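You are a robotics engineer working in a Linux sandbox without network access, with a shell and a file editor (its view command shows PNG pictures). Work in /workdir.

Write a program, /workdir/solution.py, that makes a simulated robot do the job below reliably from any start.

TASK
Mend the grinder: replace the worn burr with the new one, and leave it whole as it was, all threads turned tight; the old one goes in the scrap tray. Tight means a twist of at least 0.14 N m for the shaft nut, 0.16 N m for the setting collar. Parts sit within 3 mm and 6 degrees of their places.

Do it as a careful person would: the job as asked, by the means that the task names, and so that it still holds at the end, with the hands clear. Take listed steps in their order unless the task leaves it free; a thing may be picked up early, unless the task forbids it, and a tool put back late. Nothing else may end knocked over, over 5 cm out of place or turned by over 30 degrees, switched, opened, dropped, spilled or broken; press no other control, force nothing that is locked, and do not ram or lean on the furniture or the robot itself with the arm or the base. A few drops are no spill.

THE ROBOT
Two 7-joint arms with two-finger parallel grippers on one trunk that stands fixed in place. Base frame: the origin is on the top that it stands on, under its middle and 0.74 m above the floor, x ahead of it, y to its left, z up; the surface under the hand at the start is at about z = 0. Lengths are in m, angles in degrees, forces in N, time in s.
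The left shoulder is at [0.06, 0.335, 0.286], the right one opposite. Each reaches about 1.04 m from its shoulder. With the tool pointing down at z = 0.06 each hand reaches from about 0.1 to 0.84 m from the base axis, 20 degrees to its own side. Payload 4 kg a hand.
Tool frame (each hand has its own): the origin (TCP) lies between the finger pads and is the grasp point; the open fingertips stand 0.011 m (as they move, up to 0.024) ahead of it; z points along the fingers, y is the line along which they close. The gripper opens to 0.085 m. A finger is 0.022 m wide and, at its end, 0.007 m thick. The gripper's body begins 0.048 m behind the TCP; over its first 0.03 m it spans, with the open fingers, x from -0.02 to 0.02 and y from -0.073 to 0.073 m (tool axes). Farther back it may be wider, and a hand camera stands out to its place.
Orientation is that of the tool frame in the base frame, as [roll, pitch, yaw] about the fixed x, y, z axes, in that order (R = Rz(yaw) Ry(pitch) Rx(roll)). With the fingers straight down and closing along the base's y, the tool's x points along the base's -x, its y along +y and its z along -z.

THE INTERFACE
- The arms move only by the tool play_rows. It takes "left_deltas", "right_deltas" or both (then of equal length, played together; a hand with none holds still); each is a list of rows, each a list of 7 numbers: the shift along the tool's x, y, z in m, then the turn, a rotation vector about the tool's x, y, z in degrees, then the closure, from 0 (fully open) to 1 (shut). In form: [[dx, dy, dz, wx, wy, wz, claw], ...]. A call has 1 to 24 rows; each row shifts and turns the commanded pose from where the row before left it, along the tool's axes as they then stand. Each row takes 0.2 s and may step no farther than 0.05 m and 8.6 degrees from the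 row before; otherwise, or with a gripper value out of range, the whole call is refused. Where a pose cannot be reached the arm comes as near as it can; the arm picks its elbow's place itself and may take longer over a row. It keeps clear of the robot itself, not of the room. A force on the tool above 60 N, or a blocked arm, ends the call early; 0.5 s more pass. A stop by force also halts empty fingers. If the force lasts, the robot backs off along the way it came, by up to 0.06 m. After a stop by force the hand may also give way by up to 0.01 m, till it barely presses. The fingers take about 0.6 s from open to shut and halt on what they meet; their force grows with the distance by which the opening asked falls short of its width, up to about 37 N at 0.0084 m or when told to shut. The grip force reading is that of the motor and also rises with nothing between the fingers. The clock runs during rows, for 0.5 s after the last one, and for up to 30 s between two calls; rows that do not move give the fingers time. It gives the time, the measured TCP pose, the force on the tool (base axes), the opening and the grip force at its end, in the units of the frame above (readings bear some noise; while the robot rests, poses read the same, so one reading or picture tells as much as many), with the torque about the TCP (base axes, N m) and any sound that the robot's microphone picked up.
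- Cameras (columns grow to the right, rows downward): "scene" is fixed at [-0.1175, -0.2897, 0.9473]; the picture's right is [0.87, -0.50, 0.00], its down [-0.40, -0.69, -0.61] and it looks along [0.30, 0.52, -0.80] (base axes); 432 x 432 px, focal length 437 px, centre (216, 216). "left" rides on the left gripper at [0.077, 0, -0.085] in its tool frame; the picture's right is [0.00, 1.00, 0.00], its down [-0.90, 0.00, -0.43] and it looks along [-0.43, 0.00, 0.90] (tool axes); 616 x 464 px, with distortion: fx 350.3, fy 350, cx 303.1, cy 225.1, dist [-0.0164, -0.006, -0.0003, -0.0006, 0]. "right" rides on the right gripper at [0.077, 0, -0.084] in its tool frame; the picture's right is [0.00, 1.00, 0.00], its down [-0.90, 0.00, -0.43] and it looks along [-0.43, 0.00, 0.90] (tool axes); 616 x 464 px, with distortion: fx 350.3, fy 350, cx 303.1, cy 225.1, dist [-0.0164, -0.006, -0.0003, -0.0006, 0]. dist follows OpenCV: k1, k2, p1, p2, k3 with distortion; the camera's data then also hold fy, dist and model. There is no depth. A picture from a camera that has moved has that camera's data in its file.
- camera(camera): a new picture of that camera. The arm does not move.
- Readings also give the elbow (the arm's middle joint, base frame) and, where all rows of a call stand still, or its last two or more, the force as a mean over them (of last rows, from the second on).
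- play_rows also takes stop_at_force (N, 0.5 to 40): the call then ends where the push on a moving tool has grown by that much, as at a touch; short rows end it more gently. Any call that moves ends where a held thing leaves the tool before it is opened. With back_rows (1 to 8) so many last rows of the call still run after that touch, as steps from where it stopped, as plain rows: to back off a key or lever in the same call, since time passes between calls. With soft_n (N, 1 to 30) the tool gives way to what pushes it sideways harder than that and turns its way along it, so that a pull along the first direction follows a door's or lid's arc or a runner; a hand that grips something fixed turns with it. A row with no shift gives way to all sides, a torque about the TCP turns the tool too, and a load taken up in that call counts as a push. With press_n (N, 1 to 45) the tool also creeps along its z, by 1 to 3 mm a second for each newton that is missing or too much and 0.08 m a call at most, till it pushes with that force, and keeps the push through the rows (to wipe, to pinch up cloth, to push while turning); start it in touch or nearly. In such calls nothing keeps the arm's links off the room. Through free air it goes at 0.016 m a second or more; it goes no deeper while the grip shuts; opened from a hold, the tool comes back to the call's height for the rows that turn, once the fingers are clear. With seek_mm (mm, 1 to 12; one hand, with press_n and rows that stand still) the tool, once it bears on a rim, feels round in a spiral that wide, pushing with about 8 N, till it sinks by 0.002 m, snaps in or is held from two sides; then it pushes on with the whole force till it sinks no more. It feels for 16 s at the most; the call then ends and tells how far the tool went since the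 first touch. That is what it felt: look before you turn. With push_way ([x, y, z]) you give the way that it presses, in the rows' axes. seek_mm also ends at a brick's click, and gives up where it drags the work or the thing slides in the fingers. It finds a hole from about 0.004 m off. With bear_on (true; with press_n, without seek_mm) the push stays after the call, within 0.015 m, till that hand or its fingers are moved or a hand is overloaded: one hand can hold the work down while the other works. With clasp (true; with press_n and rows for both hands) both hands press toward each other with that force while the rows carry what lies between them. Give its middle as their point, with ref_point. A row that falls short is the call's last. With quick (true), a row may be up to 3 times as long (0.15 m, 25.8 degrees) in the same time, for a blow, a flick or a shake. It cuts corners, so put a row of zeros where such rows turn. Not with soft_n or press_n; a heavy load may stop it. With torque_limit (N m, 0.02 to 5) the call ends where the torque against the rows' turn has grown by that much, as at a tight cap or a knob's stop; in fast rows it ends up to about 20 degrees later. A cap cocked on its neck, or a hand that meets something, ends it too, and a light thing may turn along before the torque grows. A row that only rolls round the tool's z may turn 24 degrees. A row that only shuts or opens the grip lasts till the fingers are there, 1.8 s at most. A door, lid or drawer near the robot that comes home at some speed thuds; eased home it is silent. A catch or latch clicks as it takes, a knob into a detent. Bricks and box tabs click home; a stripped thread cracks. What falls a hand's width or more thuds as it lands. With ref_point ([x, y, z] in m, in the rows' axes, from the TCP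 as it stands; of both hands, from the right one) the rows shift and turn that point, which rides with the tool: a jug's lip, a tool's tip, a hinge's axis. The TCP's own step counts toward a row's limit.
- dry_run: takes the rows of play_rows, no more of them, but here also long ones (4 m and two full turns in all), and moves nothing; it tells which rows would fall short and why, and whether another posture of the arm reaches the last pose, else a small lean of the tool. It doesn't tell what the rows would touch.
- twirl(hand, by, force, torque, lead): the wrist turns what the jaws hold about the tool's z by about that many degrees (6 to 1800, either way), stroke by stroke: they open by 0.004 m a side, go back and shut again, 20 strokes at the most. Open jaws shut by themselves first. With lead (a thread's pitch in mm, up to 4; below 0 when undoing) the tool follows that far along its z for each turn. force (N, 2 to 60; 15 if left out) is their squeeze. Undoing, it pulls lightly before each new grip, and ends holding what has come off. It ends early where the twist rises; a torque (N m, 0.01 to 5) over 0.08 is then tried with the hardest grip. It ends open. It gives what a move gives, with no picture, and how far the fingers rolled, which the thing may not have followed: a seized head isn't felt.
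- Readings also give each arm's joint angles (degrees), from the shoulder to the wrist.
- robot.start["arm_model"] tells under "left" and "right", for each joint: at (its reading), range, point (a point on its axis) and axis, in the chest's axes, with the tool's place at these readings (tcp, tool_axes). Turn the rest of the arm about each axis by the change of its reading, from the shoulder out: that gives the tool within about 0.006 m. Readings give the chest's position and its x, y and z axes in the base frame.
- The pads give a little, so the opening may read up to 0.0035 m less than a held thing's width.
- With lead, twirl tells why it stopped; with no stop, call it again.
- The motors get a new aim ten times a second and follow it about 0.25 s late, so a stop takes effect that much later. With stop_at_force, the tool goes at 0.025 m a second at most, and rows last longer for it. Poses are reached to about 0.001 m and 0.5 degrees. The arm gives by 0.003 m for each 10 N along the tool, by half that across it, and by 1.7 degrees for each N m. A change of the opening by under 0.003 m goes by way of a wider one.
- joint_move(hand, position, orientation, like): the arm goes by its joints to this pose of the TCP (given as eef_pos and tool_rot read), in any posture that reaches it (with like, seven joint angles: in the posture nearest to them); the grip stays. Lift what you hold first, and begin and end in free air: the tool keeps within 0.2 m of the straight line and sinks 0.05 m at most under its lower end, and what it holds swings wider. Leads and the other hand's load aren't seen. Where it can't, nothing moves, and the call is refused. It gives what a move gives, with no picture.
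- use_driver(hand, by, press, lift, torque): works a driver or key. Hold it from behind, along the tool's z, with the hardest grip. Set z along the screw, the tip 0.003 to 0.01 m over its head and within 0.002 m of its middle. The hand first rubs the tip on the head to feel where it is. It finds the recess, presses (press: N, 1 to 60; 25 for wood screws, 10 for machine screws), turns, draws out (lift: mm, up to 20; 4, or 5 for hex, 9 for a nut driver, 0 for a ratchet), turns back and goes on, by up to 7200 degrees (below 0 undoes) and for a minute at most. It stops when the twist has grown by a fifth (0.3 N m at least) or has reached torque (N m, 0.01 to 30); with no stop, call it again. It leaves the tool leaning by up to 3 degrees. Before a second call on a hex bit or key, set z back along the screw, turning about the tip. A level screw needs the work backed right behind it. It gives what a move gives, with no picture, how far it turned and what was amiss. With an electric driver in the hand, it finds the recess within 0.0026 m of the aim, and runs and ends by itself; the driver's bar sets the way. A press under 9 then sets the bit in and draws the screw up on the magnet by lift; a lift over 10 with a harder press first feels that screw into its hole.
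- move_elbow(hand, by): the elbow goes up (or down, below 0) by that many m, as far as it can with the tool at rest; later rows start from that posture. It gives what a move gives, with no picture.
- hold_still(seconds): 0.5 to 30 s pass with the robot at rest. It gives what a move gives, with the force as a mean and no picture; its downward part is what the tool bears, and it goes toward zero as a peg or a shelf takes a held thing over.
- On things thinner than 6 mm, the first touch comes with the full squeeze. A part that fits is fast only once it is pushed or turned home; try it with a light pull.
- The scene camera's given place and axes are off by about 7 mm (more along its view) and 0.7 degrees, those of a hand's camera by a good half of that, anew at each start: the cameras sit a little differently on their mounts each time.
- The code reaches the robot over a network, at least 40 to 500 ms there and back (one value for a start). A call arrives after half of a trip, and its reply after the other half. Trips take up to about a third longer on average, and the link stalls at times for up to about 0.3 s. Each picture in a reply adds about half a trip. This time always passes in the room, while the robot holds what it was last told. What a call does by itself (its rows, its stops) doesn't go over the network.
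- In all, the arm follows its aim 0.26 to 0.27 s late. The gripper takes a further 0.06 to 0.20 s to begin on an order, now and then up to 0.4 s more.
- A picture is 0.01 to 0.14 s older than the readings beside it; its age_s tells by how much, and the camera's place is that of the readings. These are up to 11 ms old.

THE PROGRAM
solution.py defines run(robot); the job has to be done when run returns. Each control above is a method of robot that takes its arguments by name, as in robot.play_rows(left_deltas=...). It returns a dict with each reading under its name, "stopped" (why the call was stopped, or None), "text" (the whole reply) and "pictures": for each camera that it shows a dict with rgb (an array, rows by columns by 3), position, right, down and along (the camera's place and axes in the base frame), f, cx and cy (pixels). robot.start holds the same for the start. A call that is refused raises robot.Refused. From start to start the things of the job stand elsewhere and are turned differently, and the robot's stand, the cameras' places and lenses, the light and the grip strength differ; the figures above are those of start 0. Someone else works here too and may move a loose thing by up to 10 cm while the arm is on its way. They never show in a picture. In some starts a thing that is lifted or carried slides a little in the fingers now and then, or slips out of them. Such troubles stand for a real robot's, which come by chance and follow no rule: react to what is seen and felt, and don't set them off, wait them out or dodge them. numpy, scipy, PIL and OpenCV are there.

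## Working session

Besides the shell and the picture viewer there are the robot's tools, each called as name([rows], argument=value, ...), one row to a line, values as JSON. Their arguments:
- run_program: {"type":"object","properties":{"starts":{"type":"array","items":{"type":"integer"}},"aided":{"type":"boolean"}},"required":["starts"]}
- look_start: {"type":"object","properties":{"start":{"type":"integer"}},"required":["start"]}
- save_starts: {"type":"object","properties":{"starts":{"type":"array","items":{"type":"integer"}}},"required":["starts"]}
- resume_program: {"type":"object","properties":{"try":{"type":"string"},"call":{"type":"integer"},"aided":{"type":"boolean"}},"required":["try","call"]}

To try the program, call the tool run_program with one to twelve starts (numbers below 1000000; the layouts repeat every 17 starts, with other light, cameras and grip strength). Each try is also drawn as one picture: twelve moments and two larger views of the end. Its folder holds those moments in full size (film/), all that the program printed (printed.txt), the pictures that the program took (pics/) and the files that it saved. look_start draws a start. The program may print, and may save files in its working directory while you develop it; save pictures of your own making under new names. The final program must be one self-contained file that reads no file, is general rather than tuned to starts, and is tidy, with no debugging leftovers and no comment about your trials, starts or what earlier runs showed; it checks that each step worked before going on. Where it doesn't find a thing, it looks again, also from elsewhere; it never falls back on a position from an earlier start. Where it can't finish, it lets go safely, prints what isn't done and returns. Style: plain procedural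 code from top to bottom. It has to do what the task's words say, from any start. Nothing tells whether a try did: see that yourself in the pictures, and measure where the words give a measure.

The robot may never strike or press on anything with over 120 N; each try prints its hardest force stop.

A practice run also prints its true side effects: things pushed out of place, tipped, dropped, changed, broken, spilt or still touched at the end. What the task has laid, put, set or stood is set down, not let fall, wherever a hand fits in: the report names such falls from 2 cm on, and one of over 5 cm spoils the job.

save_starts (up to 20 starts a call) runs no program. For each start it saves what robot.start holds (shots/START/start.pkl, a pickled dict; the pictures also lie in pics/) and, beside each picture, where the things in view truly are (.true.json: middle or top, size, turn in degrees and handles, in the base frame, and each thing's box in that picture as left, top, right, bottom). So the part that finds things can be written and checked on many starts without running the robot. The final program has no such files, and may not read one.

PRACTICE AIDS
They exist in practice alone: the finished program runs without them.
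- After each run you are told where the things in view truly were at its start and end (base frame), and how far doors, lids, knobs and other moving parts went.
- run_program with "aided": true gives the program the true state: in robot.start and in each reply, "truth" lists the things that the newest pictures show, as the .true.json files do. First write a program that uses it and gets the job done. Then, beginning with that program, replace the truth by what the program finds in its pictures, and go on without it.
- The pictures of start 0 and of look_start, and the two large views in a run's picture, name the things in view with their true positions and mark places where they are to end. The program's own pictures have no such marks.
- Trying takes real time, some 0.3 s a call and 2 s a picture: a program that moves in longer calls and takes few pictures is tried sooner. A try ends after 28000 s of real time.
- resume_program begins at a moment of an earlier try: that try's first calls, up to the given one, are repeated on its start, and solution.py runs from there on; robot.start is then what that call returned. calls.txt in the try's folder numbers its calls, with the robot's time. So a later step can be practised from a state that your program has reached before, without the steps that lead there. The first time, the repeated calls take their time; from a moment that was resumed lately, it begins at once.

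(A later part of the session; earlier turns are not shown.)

```bash
cd /workdir && cat mk.sh && cat src/a_head.py src/b_motion.py src/c_plan.py
```

```text
# usage: sh mk.sh [extra files...]   (no args: clean build)
cd /workdir; cat src/a_head.py src/b_motion.py src/c_plan.py src/d1_see.py src/d2_find.py src/e_job.py "$@" > solution.py && python3 -c "import ast;ast.parse(open('solution.py').read())"; wc -l solution.py; date
"""Replace the worn burr of the grinder with the new one."""
from types import SimpleNamespace

import cv2
import numpy as np
from scipy.optimize import least_squares
from scipy.spatial import cKDTree
from scipy.spatial.transform import Rotation

# ---------------------------------------------------------------- the things (m, degrees, N, N m)
# width: where a part is gripped; tip: the fingertips over its foot; seat: its foot's height in the grinder;
# entry: how far over the seat its foot first meets the grinder; hue: its top face's colour; rims: its round edges
# as radius, height and whether they show all round; twists: the one aimed at, and the least that is accepted.
THROAT = SimpleNamespace(
    name="bean throat", width=0.054, radius=0.027, height=0.030, tip=0.017, seat=0.122, entry=0.024, hue="grey",
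    rims=[(0.0269, 0.0303, True), (0.0242, 0.0303, True), (0.0146, 0.011, True), (0.0269, 0.016, False)],
    pitch=0, turns=0)
COLLAR = SimpleNamespace(
    name="setting collar", width=0.059, radius=0.030, height=0.036, tip=0.011, seat=0.094, entry=0.024, hue="red",
    rims=[(0.0242, 0.0363, True), (0.0187, 0.036, True), (0.0298, 0.0265, True), (0.0296, 0.002, False)],
    pitch=0.002, turns=3.0, twists=(0.26, 0.21))
RING = SimpleNamespace(
    name="grinding ring", width=0.044, radius=0.022, height=0.028, tip=0.014, seat=0.092, entry=0.030, hue="grey",
    rims=[(0.0216, 0.0283, True), (0.0167, 0.0283, True), (0.022, 0.0015, False)],
    pitch=0, turns=0)
NUT = SimpleNamespace(
    name="shaft nut", width=0.020, radius=0.010, height=0.012, tip=0.0035, seat=0.130, entry=0.010, hue="yellow",
    rims=[(0.0098, 0.0118, True), (0.0037, 0.012, True), (0.0098, 0.002, False)],
    pitch=0.001, turns=4.9, twists=(0.22, 0.17))
WORM = SimpleNamespace(
    name="feed worm", width=0.022, radius=0.011, height=0.012, tip=0.0035, seat=0.118, entry=0.027, hue="grey",
    rims=[(0.0102, 0.012, True), (0.0044, 0.012, True), (0.0105, 0.0, False)],
    pitch=0, turns=0)
NEW_BURR = SimpleNamespace(
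    name="new burr", width=0.018, radius=0.016, height=0.026, tip=0.0192, seat=0.092, entry=0.053, hue="grey",
    rims=[(0.0093, 0.026, True), (0.0041, 0.026, True), (0.0158, 0.0012, False)],
    pitch=0, turns=0)
WORN_BURR = SimpleNamespace(**{**vars(NEW_BURR), "name": "worn burr", "hue": "rust"})
SHAFT_RIMS = [(0.0098, 0.142, True), (0.0035, 0.142, True), (0.0268, 0.152, True)]    # of the whole grinder
CLEAR = 0.160           # a carried part's foot is over the whole grinder at this height

TRAY_SIZE = np.array([0.130, 0.100, 0.028])
TRAY_FLOOR = 0.004
LEAFLET_SIZE = np.array([0.193, 0.420, 0.265])
LEAFLET_RUN = 0.15      # how far its board leans back

LEAN = 10.0             # the hand leans towards its camera, so that it can work beside the other arm's foot
GAP = 0.020             # the fingers open this much wider than a part
HOVER = 0.045           # the hand looks at a part from this far over its grip
LOOKOUTS = np.array([[0.27, -0.20, 0.40, 90, 0], [0.26, -0.18, 0.40, 0, 0], [0.24, 0.10, 0.40, 0, 0],
                     [0.22, 0.02, 0.40, -80, 0], [0.26, -0.18, 0.40, -90, 0], [0.10, 0.08, 0.36, -60, 0],
                     [0.14, 0.17, 0.36, 0, 0], [0.12, -0.10, 0.36, -30, 0]])
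UP = np.array([0.0, 0.0, 1.0])
CELL = 0.0025           # the chart: points of the table's top, this far apart
CHART = np.moveaxis(np.mgrid[-0.2:0.65:CELL, -0.55:0.65:CELL, 0:1], 0, -1)[:, :, 0]

robot = None
hand = SimpleNamespace()    # the right hand: reading, pose, commanded place and axes, closure, what it holds
room = SimpleNamespace()    # where things are


class Stuck(Exception):
    """A step that can't be done."""


class Lost(Exception):
    """The part has left the fingers."""


# ---------------------------------------------------------------- moving the right hand
# A pose is [x, y, z, yaw, lean]; the yaw is not wrapped, as it stands for the wrist's winding.

def axes_of(pose):
    return Rotation.from_euler("yz", np.asarray(pose)[..., [4, 3]], degrees=True).as_matrix() * [1, -1, -1]


def measured(side="right"):
    turn = Rotation.from_euler("xyz", hand.reading[side + "_tool_rot"], degrees=True)
    return np.array(hand.reading[side + "_eef_pos"]), turn.as_matrix()


def raised(pose, by):
    return pose + np.array([0, 0, by, 0, 0])


def backed(pose, by):
    """The pose drawn back along the fingers."""
    return pose - np.array([*axes_of(pose)[:, 2] * by, 0, 0])


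def closure(opening):
    return float(np.clip(1 - opening / 0.085, 0, 1))


def tip_ahead(opening):
    """How far the fingertips stand ahead of the TCP: they swing on links as they close."""
    return np.sqrt(0.057 ** 2 - (opening / 2 - 0.0055) ** 2) - 0.0324


def take_measured_pose():
    hand.place, hand.axes = measured()
    _, lean, yaw = Rotation.from_matrix(hand.axes).as_euler("xyz", degrees=True)
    hand.pose = np.array([*hand.place, hand.pose[3] + (yaw - hand.pose[3] + 180) % 360 - 180, lean])


def rows_through(poses, claws):
    rows, place, axes = [], hand.place, hand.axes
    for pose, claw in zip(poses, claws):
        turn = Rotation.from_matrix(axes.T @ axes_of(pose)).as_rotvec(degrees=True)
        rows.append([*(axes.T @ (pose[:3] - place)).tolist(), *turn.tolist(), claw])
        place, axes = pose[:3], axes_of(pose)
    return rows


def play(poses, claws=None, **options):
    """Go through the poses, one a row; returns why the hand was stopped, or None."""
    claws = claws or [hand.claw] * len(poses)
    for first in range(0, len(poses), 24):
        rows = rows_through(poses[first:first + 24], claws[first:])
        hand.reading = robot.play_rows(right_deltas=rows, **options)
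        hand.pose, hand.claw = poses[first + len(rows) - 1], rows[-1][6]
        place, axes = measured()
        if hand.reading["stopped"] or "press_n" in options or np.linalg.norm(place - hand.pose[:3]) > 0.012:
            take_measured_pose()
            return hand.reading["stopped"] or "fell short"
        # The commanded pose creeps from call to call: draw its estimate towards the reading, less the arm's give.
        give = axes @ (axes.T @ hand.reading["right_contact_force"] * [0.00015, 0.00015, 0.0003])
        off = Rotation.from_matrix(axes @ axes_of(hand.pose).T).as_rotvec(degrees=True)
        off -= 1.7 * np.array(hand.reading["right_torque"])
        hand.place = hand.pose[:3] + 0.4 * (place - give - hand.pose[:3])
        hand.axes = Rotation.from_rotvec(0.4 * off, degrees=True).as_matrix() @ axes_of(hand.pose)
    return None


def between(start, ends, step, turn):
    poses = []
    for end in ends:
        change = end - start
        count = int(np.ceil(max(np.linalg.norm(change[:3]) / step, np.linalg.norm(change[3:]) / turn, 0.5)))
        poses += [start + change * (i + 1) / count for i in range(count)]
        start = end
    return poses


def move(*ends, **options):
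    return play(between(hand.pose, ends, 0.025 if hand.part else 0.036, 7.0), **options)


def settle(pose):
    """Go to the pose and correct until the hand is well within a millimetre of it."""
    for _ in range(4):
        stopped = move(pose)
        if stopped or np.linalg.norm(measured()[0] - pose[:3]) < 0.0007:
            return stopped
    return None


def set_opening(opening):
    play([hand.pose], [closure(opening)])


def reachable(ends):
    poses = between(hand.pose, ends, 0.5, 45.0)
    return "fall short" not in robot.dry_run(right_deltas=rows_through(poses, [hand.claw] * len(poses)))["text"]


def usual_hold(thing, lean=LEAN):
    """How a part sits in the fingers: its foot's middle in the tool's axes, and the lean that keeps it upright."""
    pad = np.array([0, 0, tip_ahead(thing.width) - 0.005])
    height = max(thing.tip + 0.005, 0.0066 + 0.011 * abs(np.sin(np.radians(lean))))
    return pad - axes_of([0, 0, 0, 0, lean]).T @ UP * height, lean


def pose_for(hold, foot, yaw):
    """The pose that has a part, held in this way, upright with its foot at that place."""
    return np.array([*(foot - axes_of([0, 0, 0, yaw, hold[1]]) @ hold[0]), yaw, hold[1]])


def stow_left_arm():
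    """Swing the left arm out to its own side, where it leaves the grinder free."""
    model = robot.start["arm_model"]["left"]
    angles = [-85.0, 15.0, 0.0, 70.0, 0.0, 95.0, -95.0]
    turn, shift = np.eye(3), np.array(robot.start["chest position"])
    for axis, point, now, angle in zip(model["axis"], model["point"], model["at"], angles):
        joint = Rotation.from_rotvec(np.array(axis) / np.linalg.norm(axis) * (angle - now), degrees=True).as_matrix()
        shift, turn = shift + turn @ (point - joint @ point), turn @ joint
    goal, goal_axes = shift + turn @ model["tcp"], turn @ np.array(model["tool_axes"]).T
    place, axes = measured("left")
    rows = []
    for end in ([min(place[0], 0.33), place[1], 0.45], [0.33, max(place[1], 0.6), 0.45], goal):
        count = int(np.linalg.norm(end - place) / 0.04) + 1
        rows += [[*(axes.T @ (end - place) / count).tolist(), 0, 0, 0, 0]] * count
        place = np.array(end)
    for first in range(0, len(rows), 24):
        hand.reading = robot.play_rows(left_deltas=rows[first:first + 24])
    orientation = Rotation.from_matrix(goal_axes).as_euler("xyz", degrees=True).tolist()
    hand.reading = robot.joint_move(hand="left", position=goal.tolist(), orientation=orientation, like=angles)
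    if np.linalg.norm(measured("left")[0] - goal) > 0.05:
        raise Stuck("the left arm did not get out of the way")


# ---------------------------------------------------------------- keeping clear of the room

def flat_turn(yaw):
    return Rotation.from_euler("z", yaw, degrees=True).as_matrix()


def grid(*spans):
    return np.stack(np.meshgrid(*spans, indexing="ij"), -1).reshape(-1, len(spans))


def post_points(centre, radius, top):
    polar = grid(np.linspace(0, 2 * np.pi, int(radius * 1200), endpoint=False), np.arange(top, 0, -0.006))
    wall = np.stack([np.cos(polar[:, 0]) * radius, np.sin(polar[:, 0]) * radius, polar[:, 1]], 1)
    lid = wall[wall[:, 2] == top]
    return np.vstack([wall] + [lid * [k, k, 1] for k in (0, 0.25, 0.5, 0.75)]) + [centre[0], centre[1], 0]


def mast_points():
    """The robot's own mast between the arms: its foot, its bracket and its pole, which leans back."""
    pole = post_points((0, 0), 0.02, 0.75)
    pole[:, 0] -= 0.26 * (pole[:, 2] - 0.1)
    bracket = grid(np.linspace(-0.125, 0.076, 34), np.linspace(-0.028, 0.028, 10), [0.08, 0.09, 0.1])
    return np.vstack([post_points((0, 0), 0.05, 0.06), bracket, pole[pole[:, 2] > 0.1]])


def tray_points(tray):
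    box = grid(np.linspace(-0.5, 0.5, 27), np.linspace(-0.5, 0.5, 21), [0.5, 1.0])
    return (box[np.abs(box[:, :2]).max(1) == 0.5] * TRAY_SIZE) @ flat_turn(tray[2]).T + [tray[0], tray[1], 0]


def leaflet_points(leaflet):
    """Its board and its foot plate; leaflet is x, y of the middle of its front edge, and its yaw."""
    unit = grid(np.linspace(0, 1, 36), np.linspace(-0.5, 0.5, 50))[:, [0, 1, 0]]
    shape = np.vstack([unit * [LEAFLET_RUN, *LEAFLET_SIZE[1:]], unit * [*LEAFLET_SIZE[:2], 0] + 0.004 * UP])
    return shape @ flat_turn(leaflet[2]).T + [leaflet[0], leaflet[1], 0]


def obstacles(without=None):
    """Points on all that stands about, but for the given part, or the grinder."""
    points = [mast_points(), post_points((0.06, 0.33), 0.047, 0.33), post_points((0.06, -0.33), 0.047, 0.33)]
    if room.grinder is not None and without != "grinder":
        points += [post_points(room.grinder, 0.055, 0.092), post_points(room.grinder, 0.030, 0.152)]
    if room.leaflet is not None:
        points.append(leaflet_points(room.leaflet))
    if room.tray is not None:
        points.append(tray_points(room.tray))
    points += [post_points(foot, thing.radius, foot[2] + thing.height)
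               for name, (thing, foot) in room.loose.items() if name != without]
    return cKDTree(np.vstack(points))


def hand_balls(opening):
    """The hand, its camera and what it holds as balls [x, y, z, radius] in the tool's axes."""
    tip, side = tip_ahead(opening), opening / 2
    half = [[0.006, side + 0.004, tip - 0.005, 0.006], [-0.006, side + 0.004, tip - 0.005, 0.006],
            [0, side + 0.006, tip - 0.02, 0.012], [0, side + 0.010, tip - 0.04, 0.014],
            [0, side + 0.014, tip - 0.06, 0.017], [0, 0.042 + side / 4, -0.062, 0.021],
            [0, 0.02, -0.066, 0.022], [0, 0.04, -0.09, 0.022], [0.055, 0.025, -0.17, 0.025]]
    balls = half + [[x, -y, z, r] for x, y, z, r in half]
    balls += [[0, 0, -0.118, 0.040], [0, 0, -0.16, 0.047], [0, 0, -0.22, 0.047], [0, 0, -0.28, 0.047],
              [0.083, 0, -0.097, 0.033], [0.05, 0, -0.125, 0.025]]
    if hand.part:
        balls.append([*(hand.hold[0] - [0, 0, hand.part.radius / 2]), hand.part.radius * 1.1])
    return np.array(balls)


def clearance(poses, opening, tree):
    """The least distance between the hand in any of these poses and the things or the wall."""
    balls = hand_balls(opening)
    centres = balls[:, :3] @ axes_of(poses).transpose(0, 2, 1) + poses[:, None, :3]
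    distance = tree.query(centres, distance_upper_bound=0.08)[0]
    return float((np.minimum(distance, room.wall - centres[..., 0]) - balls[:, 3]).min())


def within_reach(poses):
    """A quick test that the wrist is neither too near the shoulder nor too far, and not wound to its end."""
    wrists = poses[:, :3] - 0.31 * axes_of(poses)[:, :, 2] - [0.06, -0.335, 0.286]
    spans, headings = np.linalg.norm(wrists, axis=1), np.degrees(np.arctan2(wrists[:, 1], wrists[:, 0]))
    return spans.min() > 0.25 and spans.max() < 0.715 and np.abs(poses[:, 3] - headings).max() < 200


def route_to(goal, then=()):
    """Up, across and down to the goal, as low as is clear, such that the poses after it can follow."""
    tree, opening, start = obstacles(), hand.reading["right_grip_width"], hand.pose
    if np.linalg.norm((goal - start)[:2]) < 0.005 and abs(goal[3] - start[3]) < 5:
        return [goal]
    tests = 0
    for wanted in (0.015, 0.003):
        for level in np.arange(min(start[2], goal[2]), 0.47, 0.02):
            first, last = raised(start, max(level - start[2], 0)), raised(goal, max(level - goal[2], 0))
            ways = [[first, last]] + [[first, np.array([*corner, *(first[2:] + last[2:]) / 2]), last]
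                                      for corner in grid([0.09, 0.14, 0.19, 0.25], [0.13, 0.05, -0.03, -0.11])]
            for way in sorted(ways, key=lambda way: np.linalg.norm(np.diff(way, axis=0)[:, :2], axis=1).sum()):
                steps = np.array([first, *between(first, way[1:], 0.015, 8.0)])
                if within_reach(steps) and clearance(steps, opening, tree) >= wanted:
                    if reachable(way + [goal, *then]):
                        return way + [goal]
                    tests += 1
                    if tests == 6:
                        return None
    return None


def travel(goal):
    way = route_to(goal)
    if way is None:
        raise Stuck("no clear way for the hand")
    go(*way)


def rate_pose(pose, opening, tree):
    """The cost of working at this pose, come at from above and then along the fingers; infinite where it can't be."""
    hover = backed(pose, HOVER)
    poses = np.array([pose, backed(pose, HOVER / 2), *(raised(hover, by) for by in (0, 0.025, 0.055, 0.095))])
    if not within_reach(poses[:3]):
        return np.inf
    gap = clearance(poses, opening, tree)
    return np.inf if gap < 0.002 else 10 * max(0.02 - gap, 0)


def first_route(choices, most=24):
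    """Of (cost, pose, ...) choices, the cheapest that the hand can get to: the choice and the way to over it."""
    for choice in sorted((c for c in choices if c[0] < np.inf), key=lambda c: c[0])[:most]:
        way = route_to(backed(choice[1], HOVER), then=[choice[1]])
        if way:
            return choice, way
    return None, None
```

```bash
cd /workdir && cat src/d1_see.py src/d2_find.py
```

```text
# ---------------------------------------------------------------- pictures of the right hand's camera

def view_of(picture):
    """A picture with its camera, its colours as [red over green, blue over green, brightness] and its edges."""
    view = SimpleNamespace(position=np.array(picture["position"]), dist=picture["dist"],
                           axes=np.array([picture["right"], picture["down"], picture["along"]]).T,
                           focal=np.array([picture["f"], picture["fy"]]), centre=np.array([picture["cx"], picture["cy"]]))
    light = np.log(cv2.GaussianBlur(picture["rgb"].astype(np.float32), (0, 0), 0.8) + 8)
    view.colour = np.dstack([light[..., 0] - light[..., 1], light[..., 2] - light[..., 1], light.max(2)])
    dx, dy = (cv2.Scharr(light, -1, *way) / 32 for way in ((1, 0), (0, 1)))
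    strength = (dx * dx + dy * dy).sum(2)
    crest = strength / (cv2.dilate(strength, np.ones((3, 3), np.uint8)) + 1e-9)
    doubled = np.dstack([(dx * dx - dy * dy).sum(2), (2 * dx * dy).sum(2)])
    view.edges = cv2.GaussianBlur(doubled * (crest / (strength + 0.03 ** 2))[..., None], (0, 0), 0.6)
    return view


def look():
    return view_of(robot.camera(camera="right")["pictures"]["right"])


def camera_of(view, mount=None):
    """The camera's place and axes, corrected by how it really sits on the hand."""
    mount = room.mount if mount is None else mount
    position = view.position + room.shift + view.axes @ mount[:3]
    return position, view.axes @ Rotation.from_rotvec(mount[3:]).as_matrix()


def project(view, points, mount=None):
    position, axes = camera_of(view, mount)
    local = (points - position) @ axes
    flat = local[..., :2] / np.maximum(local[..., 2:], 0.005)
    square = np.minimum((flat ** 2).sum(-1, keepdims=True), 2)
    k1, k2, p1, p2, k3 = view.dist
    scale = 1 + square * (k1 + square * (k2 + square * k3)) + 2 * flat @ [[p2], [p1]]
    return view.centre + view.focal * (flat * scale + square * [p2, p1])


def sample(image, pixels):
    """The image's values at the pixels; zero outside it."""
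    spots = pixels.reshape(-1, 2).astype(np.float32)
    padded = np.resize(spots, (len(spots) // 1024 + 1, 1024, 2))
    values = cv2.remap(image, padded, None, cv2.INTER_LINEAR).reshape(-1, *image.shape[2:])
    return values[:len(spots)].reshape(pixels.shape[:-1] + image.shape[2:])


def circle(radius, height, count=36):
    angles = np.arange(count) * 2 * np.pi / count
    return np.stack([radius * np.cos(angles), radius * np.sin(angles), np.full(count, height)], 1)


def rim_score(view, rims, feet, turn=np.eye(3)):
    """How well the picture's edges bear out a round part with its foot at each of these places, from 0 to 1.

    A rim is a radius, a height, and whether it is seen all round or only on the side that faces the camera."""
    eyes = (camera_of(view)[0] - feet) @ turn
    total = count = 0
    for radius, height, all_round in rims:
        ring = circle(radius, height)
        pixels = project(view, feet[:, None] + ring @ turn.T)
        along = np.roll(pixels, 1, 1) - np.roll(pixels, -1, 1)
        x, y, edges = along[..., 0], along[..., 1], sample(view.edges, pixels)
        agreement = ((y * y - x * x) * edges[..., 0] - 2 * x * y * edges[..., 1]) / (x * x + y * y + 1e-9)
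        seen = all_round | (eyes[:, :2] @ ring[:, :2].T > radius ** 2)
        total, count = total + (agreement * seen).sum(1), count + seen.sum(1)
    return total / count


def best_foot(view, rims, guess, reach, step=0.0008):
    """The place near the guess, at its height, where the rims fit best, and its score."""
    for reach, step in ((reach, step), (step, step / 4)):
        span = np.arange(-reach, reach + step / 2, step)
        feet = guess + grid(span, span, [0])
        scores = rim_score(view, rims, feet)
        guess = feet[scores.argmax()]
    return guess, scores.max()


def fit_mount():
    """From the sightings of the shaft's end, work out how the camera sits and where the shaft is.

    Returns the worst misfit in pixels."""
    def misfit(unknown):
        top = np.array([*unknown[6:], NUT.seat + NUT.height])
        errors = [(project(view, top, unknown[:6]) - pixel) / 0.5 for view, pixel, _ in room.sightings]
        return np.concatenate([*errors, unknown[:3] / 0.004, unknown[3:6] / np.radians(0.3)])

    best = least_squares(misfit, np.array([*room.mount, *room.grinder]), loss="soft_l1", x_scale=0.001)
    room.mount, room.grinder = best.x[:6], best.x[6:]
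    return np.abs(best.fun[:-6]).max() * 0.5


# ---------------------------------------------------------------- finding things

def has_hue(view, hue):
    """Which pixels have this colour, judged against the mat's, so that the light's own colour doesn't matter."""
    red, blue = np.moveaxis(view.colour[..., :2] - room.mat, -1, 0)
    masks = {"mat": (np.abs(red - blue) < 0.09) & (np.abs(red + blue) < 0.09),
             "grey": (red - blue > 0.09) & (red < 0.3) & (blue > -0.4),
             "yellow": (blue < -0.6) & (red < 0.52),
             "rust": (blue < -0.4) & (red > 0.42),
             "red": (blue > -0.4) & (red > 0.5)}
    return masks[hue].astype(np.float32)


def from_above(view, image, height):
    """The image as it falls on the table's chart at that height."""
    return sample(image, project(view, CHART + height * UP))


def mat_chart(views, height=0.0):
    """Where any view sees the bare mat through the point at that height."""
    return np.max([from_above(view, has_hue(view, "mat"), height) for view in views], 0) > 0.9


def shows_face(view, thing, foot):
    """Whether the part's own colour is seen where its top face would be."""
    face = circle((thing.rims[0][0] + thing.rims[1][0]) / 2, thing.height)
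    return sample(has_hue(view, thing.hue), project(view, foot + face)).mean() > 0.5


def away_from(place, distance):
    return np.linalg.norm(CHART[..., :2] - place[:2], axis=-1) > distance


def best_box(layers, yaws):
    """The x, y and yaw at which boxes best cover their charts, and the sum of the charts' means over them.

    A layer is a chart and a box: its middle's offset and its size."""
    best = -np.inf, None
    span = np.arange(-0.3, 0.3 + CELL / 2, CELL)
    offsets = grid(span, span).reshape(len(span), len(span), 2)
    for yaw in yaws:
        local, total = offsets @ flat_turn(yaw)[:2, :2], 0
        for chart, middle, size in layers:
            box = (np.abs(local - middle) < np.array(size) / 2).all(-1).astype(np.float32)
            total = total + cv2.filter2D(chart.astype(np.float32), -1, box / box.sum(), borderType=cv2.BORDER_CONSTANT)
        if total.max() > best[0]:
            best = total.max(), np.array([*CHART.reshape(-1, 3)[total.argmax(), :2], yaw])
    return best[1], best[0]


def sight_shaft(view, guess):
    """The view and the pixel of the nut on the shaft's end, in a list that is empty if it isn't seen there."""
    foot, score = best_foot(view, SHAFT_RIMS, np.array([*guess[:2], 0]), 0.014)
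    seen = score > 0.3 and shows_face(view, NUT, foot + NUT.seat * UP)
    return [(view, project(view, foot + (NUT.seat + NUT.height) * UP), score)] if seen else []


def spot_grinder(views):
    """Of the small yellow spots, the one that most views bear out as the shaft's nut: its place and sightings."""
    best = 0, None, []
    for view in views:
        yellow = from_above(view, has_hue(view, "yellow"), NUT.seat + NUT.height) > 0.5
        _, _, stats, middles = cv2.connectedComponentsWithStats(yellow.astype(np.uint8))
        for area, (column, row) in zip(stats[:, cv2.CC_STAT_AREA] * CELL ** 2, middles):
            if 0.0001 < area < 0.0008:
                place = CHART[round(row), round(column), :2]
                sightings = [sighting for other in views for sighting in sight_shaft(other, place)]
                total = sum(score for _, _, score in sightings)
                if len(sightings) > 1 and total > best[0]:
                    best = total, place, sightings
    return best[1:]


def spot_tray(views):
    """The yellow box through which no view sees the mat, or None."""
    heights = (0, TRAY_SIZE[2])
    yellow = np.max([np.min([from_above(view, has_hue(view, "yellow"), z) for z in heights], 0) for view in views], 0)
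    chart = np.where(np.max([mat_chart(views, z) for z in heights], 0), -1, yellow)
    tray, score = best_box([(chart, [0, 0], TRAY_SIZE[:2])], np.arange(-90, 90, 3))
    return tray if score > 0.4 else None


def spot_leaflet(mat):
    """The large box with no mat under it, and mat along its front and its right end, or None."""
    depth, width = LEAFLET_SIZE[:2]
    layers = [(~mat, [depth / 2, 0], [depth, width]), (~mat, [0.01, 0], [0.02, width]), (mat, [-0.01, 0], [0.02, width]),
              (~mat, [depth / 2, 0.01 - width / 2], [depth, 0.02]), (mat, [depth / 2, -0.01 - width / 2], [depth, 0.02])]
    leaflet, score = best_box(layers, np.arange(-30, 30.1, 1.5))
    return leaflet if score > 4.3 else None


def share_on_ring(chart, radius):
    """For each cell, the chart's mean on a ring about it."""
    half = int(radius / CELL) + 1
    ring = np.zeros((2 * half + 1,) * 2, np.float32)
    np.add.at(ring, tuple(np.round(circle(radius / CELL, 0)[:, :2].T).astype(int) + half), 1)
    return cv2.filter2D(chart, -1, ring / ring.sum())


def part_scores(thing, view, allowed):
    """A chart of how well the view bears out the part standing on the mat."""
    face = from_above(view, has_hue(view, thing.hue), thing.height)
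    mat = from_above(view, has_hue(view, "mat"), 0)
    likely = allowed & (share_on_ring(face, (thing.rims[0][0] + thing.rims[1][0]) / 2) > 0.5)
    likely &= share_on_ring(mat, thing.radius + 0.008) > 0.15
    scores = np.zeros(likely.shape, np.float32)
    if likely.any():
        fine = grid([-1, 0, 1], [-1, 0, 1], [0]) * CELL / 3
        scores[likely] = np.max([rim_score(view, thing.rims, CHART[likely] + step) for step in fine], 0)
    return scores


def spot_part(thing, views):
    """The foot of the part where it stands on the mat, or None; places that proved empty count for less."""
    allowed = away_from(room.grinder, 0.045)
    for other, foot in room.loose.values():
        if other is not thing:
            allowed &= away_from(foot, other.radius + 0.012)
    doubt = sum(0.12 * ~away_from(place, 0.01) for place in room.empty)
    scores = np.array([cv2.dilate(part_scores(thing, view, allowed), np.ones((3, 3), np.uint8)) - doubt for view in views])
    total = np.maximum(scores - 0.2, 0).sum(0) * (scores.max(0) > 0.38)
    if not total.any():
        return None
    cell = np.unravel_index(total.argmax(), total.shape)
    return best_foot(views[scores[:, cell[0], cell[1]].argmax()], thing.rims, CHART[cell], 0.006)[0]


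# ---------------------------------------------------------------- looking

def look_round(lookouts):
    """Go from one lookout to the next; after each, give all the views so far."""
    views = []
    set_opening(0.085)
    for pose in lookouts:
        way = route_to(pose)
        if way:
            go(*way)
            views.append(look())
            yield views


def survey():
    """Find the grinder, the scrap tray, the leaflet, the wall, the free part of the mat and the new burr."""
    go(np.array([min(hand.pose[0], 0.33), hand.pose[1], LOOKOUTS[0, 2], hand.pose[3], 0]))
    for views in look_round(LOOKOUTS):
        if len(views) < 5:
            continue
        patch = grid(np.arange(0.15, 0.4, 0.01), np.arange(-0.38, -0.1, 0.01), [0])
        colours = np.vstack([sample(view.colour, project(view, patch)) for view in views])
        room.mat = np.median(colours[colours[:, 2] > 0, :2], axis=0)
        room.grinder, room.sightings = spot_grinder(views)
        if room.grinder is None:
            continue
        fit_mount()
        mat = mat_chart(views)
        room.tray, room.leaflet = spot_tray(views), spot_leaflet(mat)
        room.wall = CHART[mat.sum(1) * CELL > 0.1, 0, 0].max()
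        room.free = cv2.distanceTransform(cv2.medianBlur(mat.astype(np.uint8), 7), cv2.DIST_L2, 5) * CELL
        if room.tray is not None and room.leaflet is not None:
            foot = spot_part(NEW_BURR, views)
            if foot is not None:
                room.loose[NEW_BURR.name] = NEW_BURR, foot
                return
    raise Stuck("the grinder, the new burr, the scrap tray and the leaflet are not all to be seen")


def calibrate():
    """Look at the shaft's end from near by and from three sides, which tells how the camera sits on the hand."""
    travel(work_pose(THROAT, -75, 0.14))
    choose_strokes()
    close = []
    for yaw, rise in ((-75, 0.14), (room.high, 0.06), (room.low, 0.045), (room.middle, 0.08), (room.high, 0.1)):
        if len(close) < 3:
            travel(work_pose(THROAT, yaw, rise))
            close += sight_shaft(look(), room.grinder)
    room.sightings += close
    if len(close) < 2 or fit_mount() > 4:
        raise Stuck("the views of the grinder's shaft don't agree")


def find_part(thing, foot):
    """Where the part stands that should stand about there, or None."""
    view = look()
    seen, score = best_foot(view, thing.rims, foot, 0.012)
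    return seen if score > 0.35 and shows_face(view, thing, seen) else spot_part(thing, [view])


def search(thing):
    for views in look_round(LOOKOUTS[[2, 3, 5, 6, 7, 1, 4, 0]]):
        foot = spot_part(thing, views)
        if foot is not None:
            room.loose[thing.name] = thing, foot
            return
    raise Stuck(f"the {thing.name} is nowhere to be seen")


def find_tray():
    """Look for the tray from where the hand is, and then from higher up."""
    tray = spot_tray([look()])
    for pose in LOOKOUTS[[1, 4, 2, 0]]:
        if tray is None:
            travel(pose)
            tray = spot_tray([look()])
    if tray is None:
        raise Stuck("the scrap tray is nowhere to be seen")
    room.tray = tray


def hold_has_kept():
    """Look whether the held part has slid down or tilted between the pads, and note how it sits now."""
    thing, view, (place, axes) = hand.part, look(), measured()
    upright = axes @ axes_of([0, 0, 0, 0, hand.hold[1]]).T
    pads = place + axes @ hand.hold[0] + upright @ UP * (thing.tip + 0.005)
    shifts = grid([-0.0005, 0, 0.0005], [-0.0005, 0, 0.0005], np.arange(-0.014, 0.005, 0.0005))
    best = 0, None, 0, 0
    for tilt in np.arange(-24, 25, 3):
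        turn = upright @ Rotation.from_euler("y", tilt, degrees=True).as_matrix()
        feet = pads + (shifts - UP * (thing.tip + 0.005)) @ turn.T
        scores = rim_score(view, thing.rims, feet, turn) - 0.004 * abs(tilt) - 4 * np.abs(shifts[:, 2])
        if scores.max() > best[0]:
            best = scores.max(), feet[scores.argmax()], shifts[scores.argmax(), 2], tilt
    score, foot, slide, tilt = best
    kept = score > 0.2 and abs(slide) < 0.003 and abs(tilt) < 5
    if score > 0.2 and not kept:
        hand.hold = axes.T @ (foot - place) * [1, 0, 1], hand.hold[1] - tilt
    return kept


def rise_on_shaft(thing):
    """How far over its seat the part is seen in the grinder: 0 if it is home, None if it isn't there."""
    rims = [rim for rim in thing.rims if rim[0] > 0.005]
    shifts = grid([-0.0005, 0, 0.0005], [-0.0005, 0, 0.0005], np.arange(-0.002, 0.025, 0.0005))
    feet, rise = shifts + [*room.grinder, thing.seat], None
    for yaw in (room.middle, room.high, room.low):
        travel(work_pose(thing, yaw, 0.19 - thing.seat - thing.tip))
        view = look()
        scores = rim_score(view, rims, feet)
        if scores.max() > 0.28 and shows_face(view, thing, feet[scores.argmax()]):
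            if scores[shifts[:, 2] < 0.0022].max() > 0.8 * scores.max():
                return 0
            rise = shifts[scores.argmax(), 2]
    return rise
```

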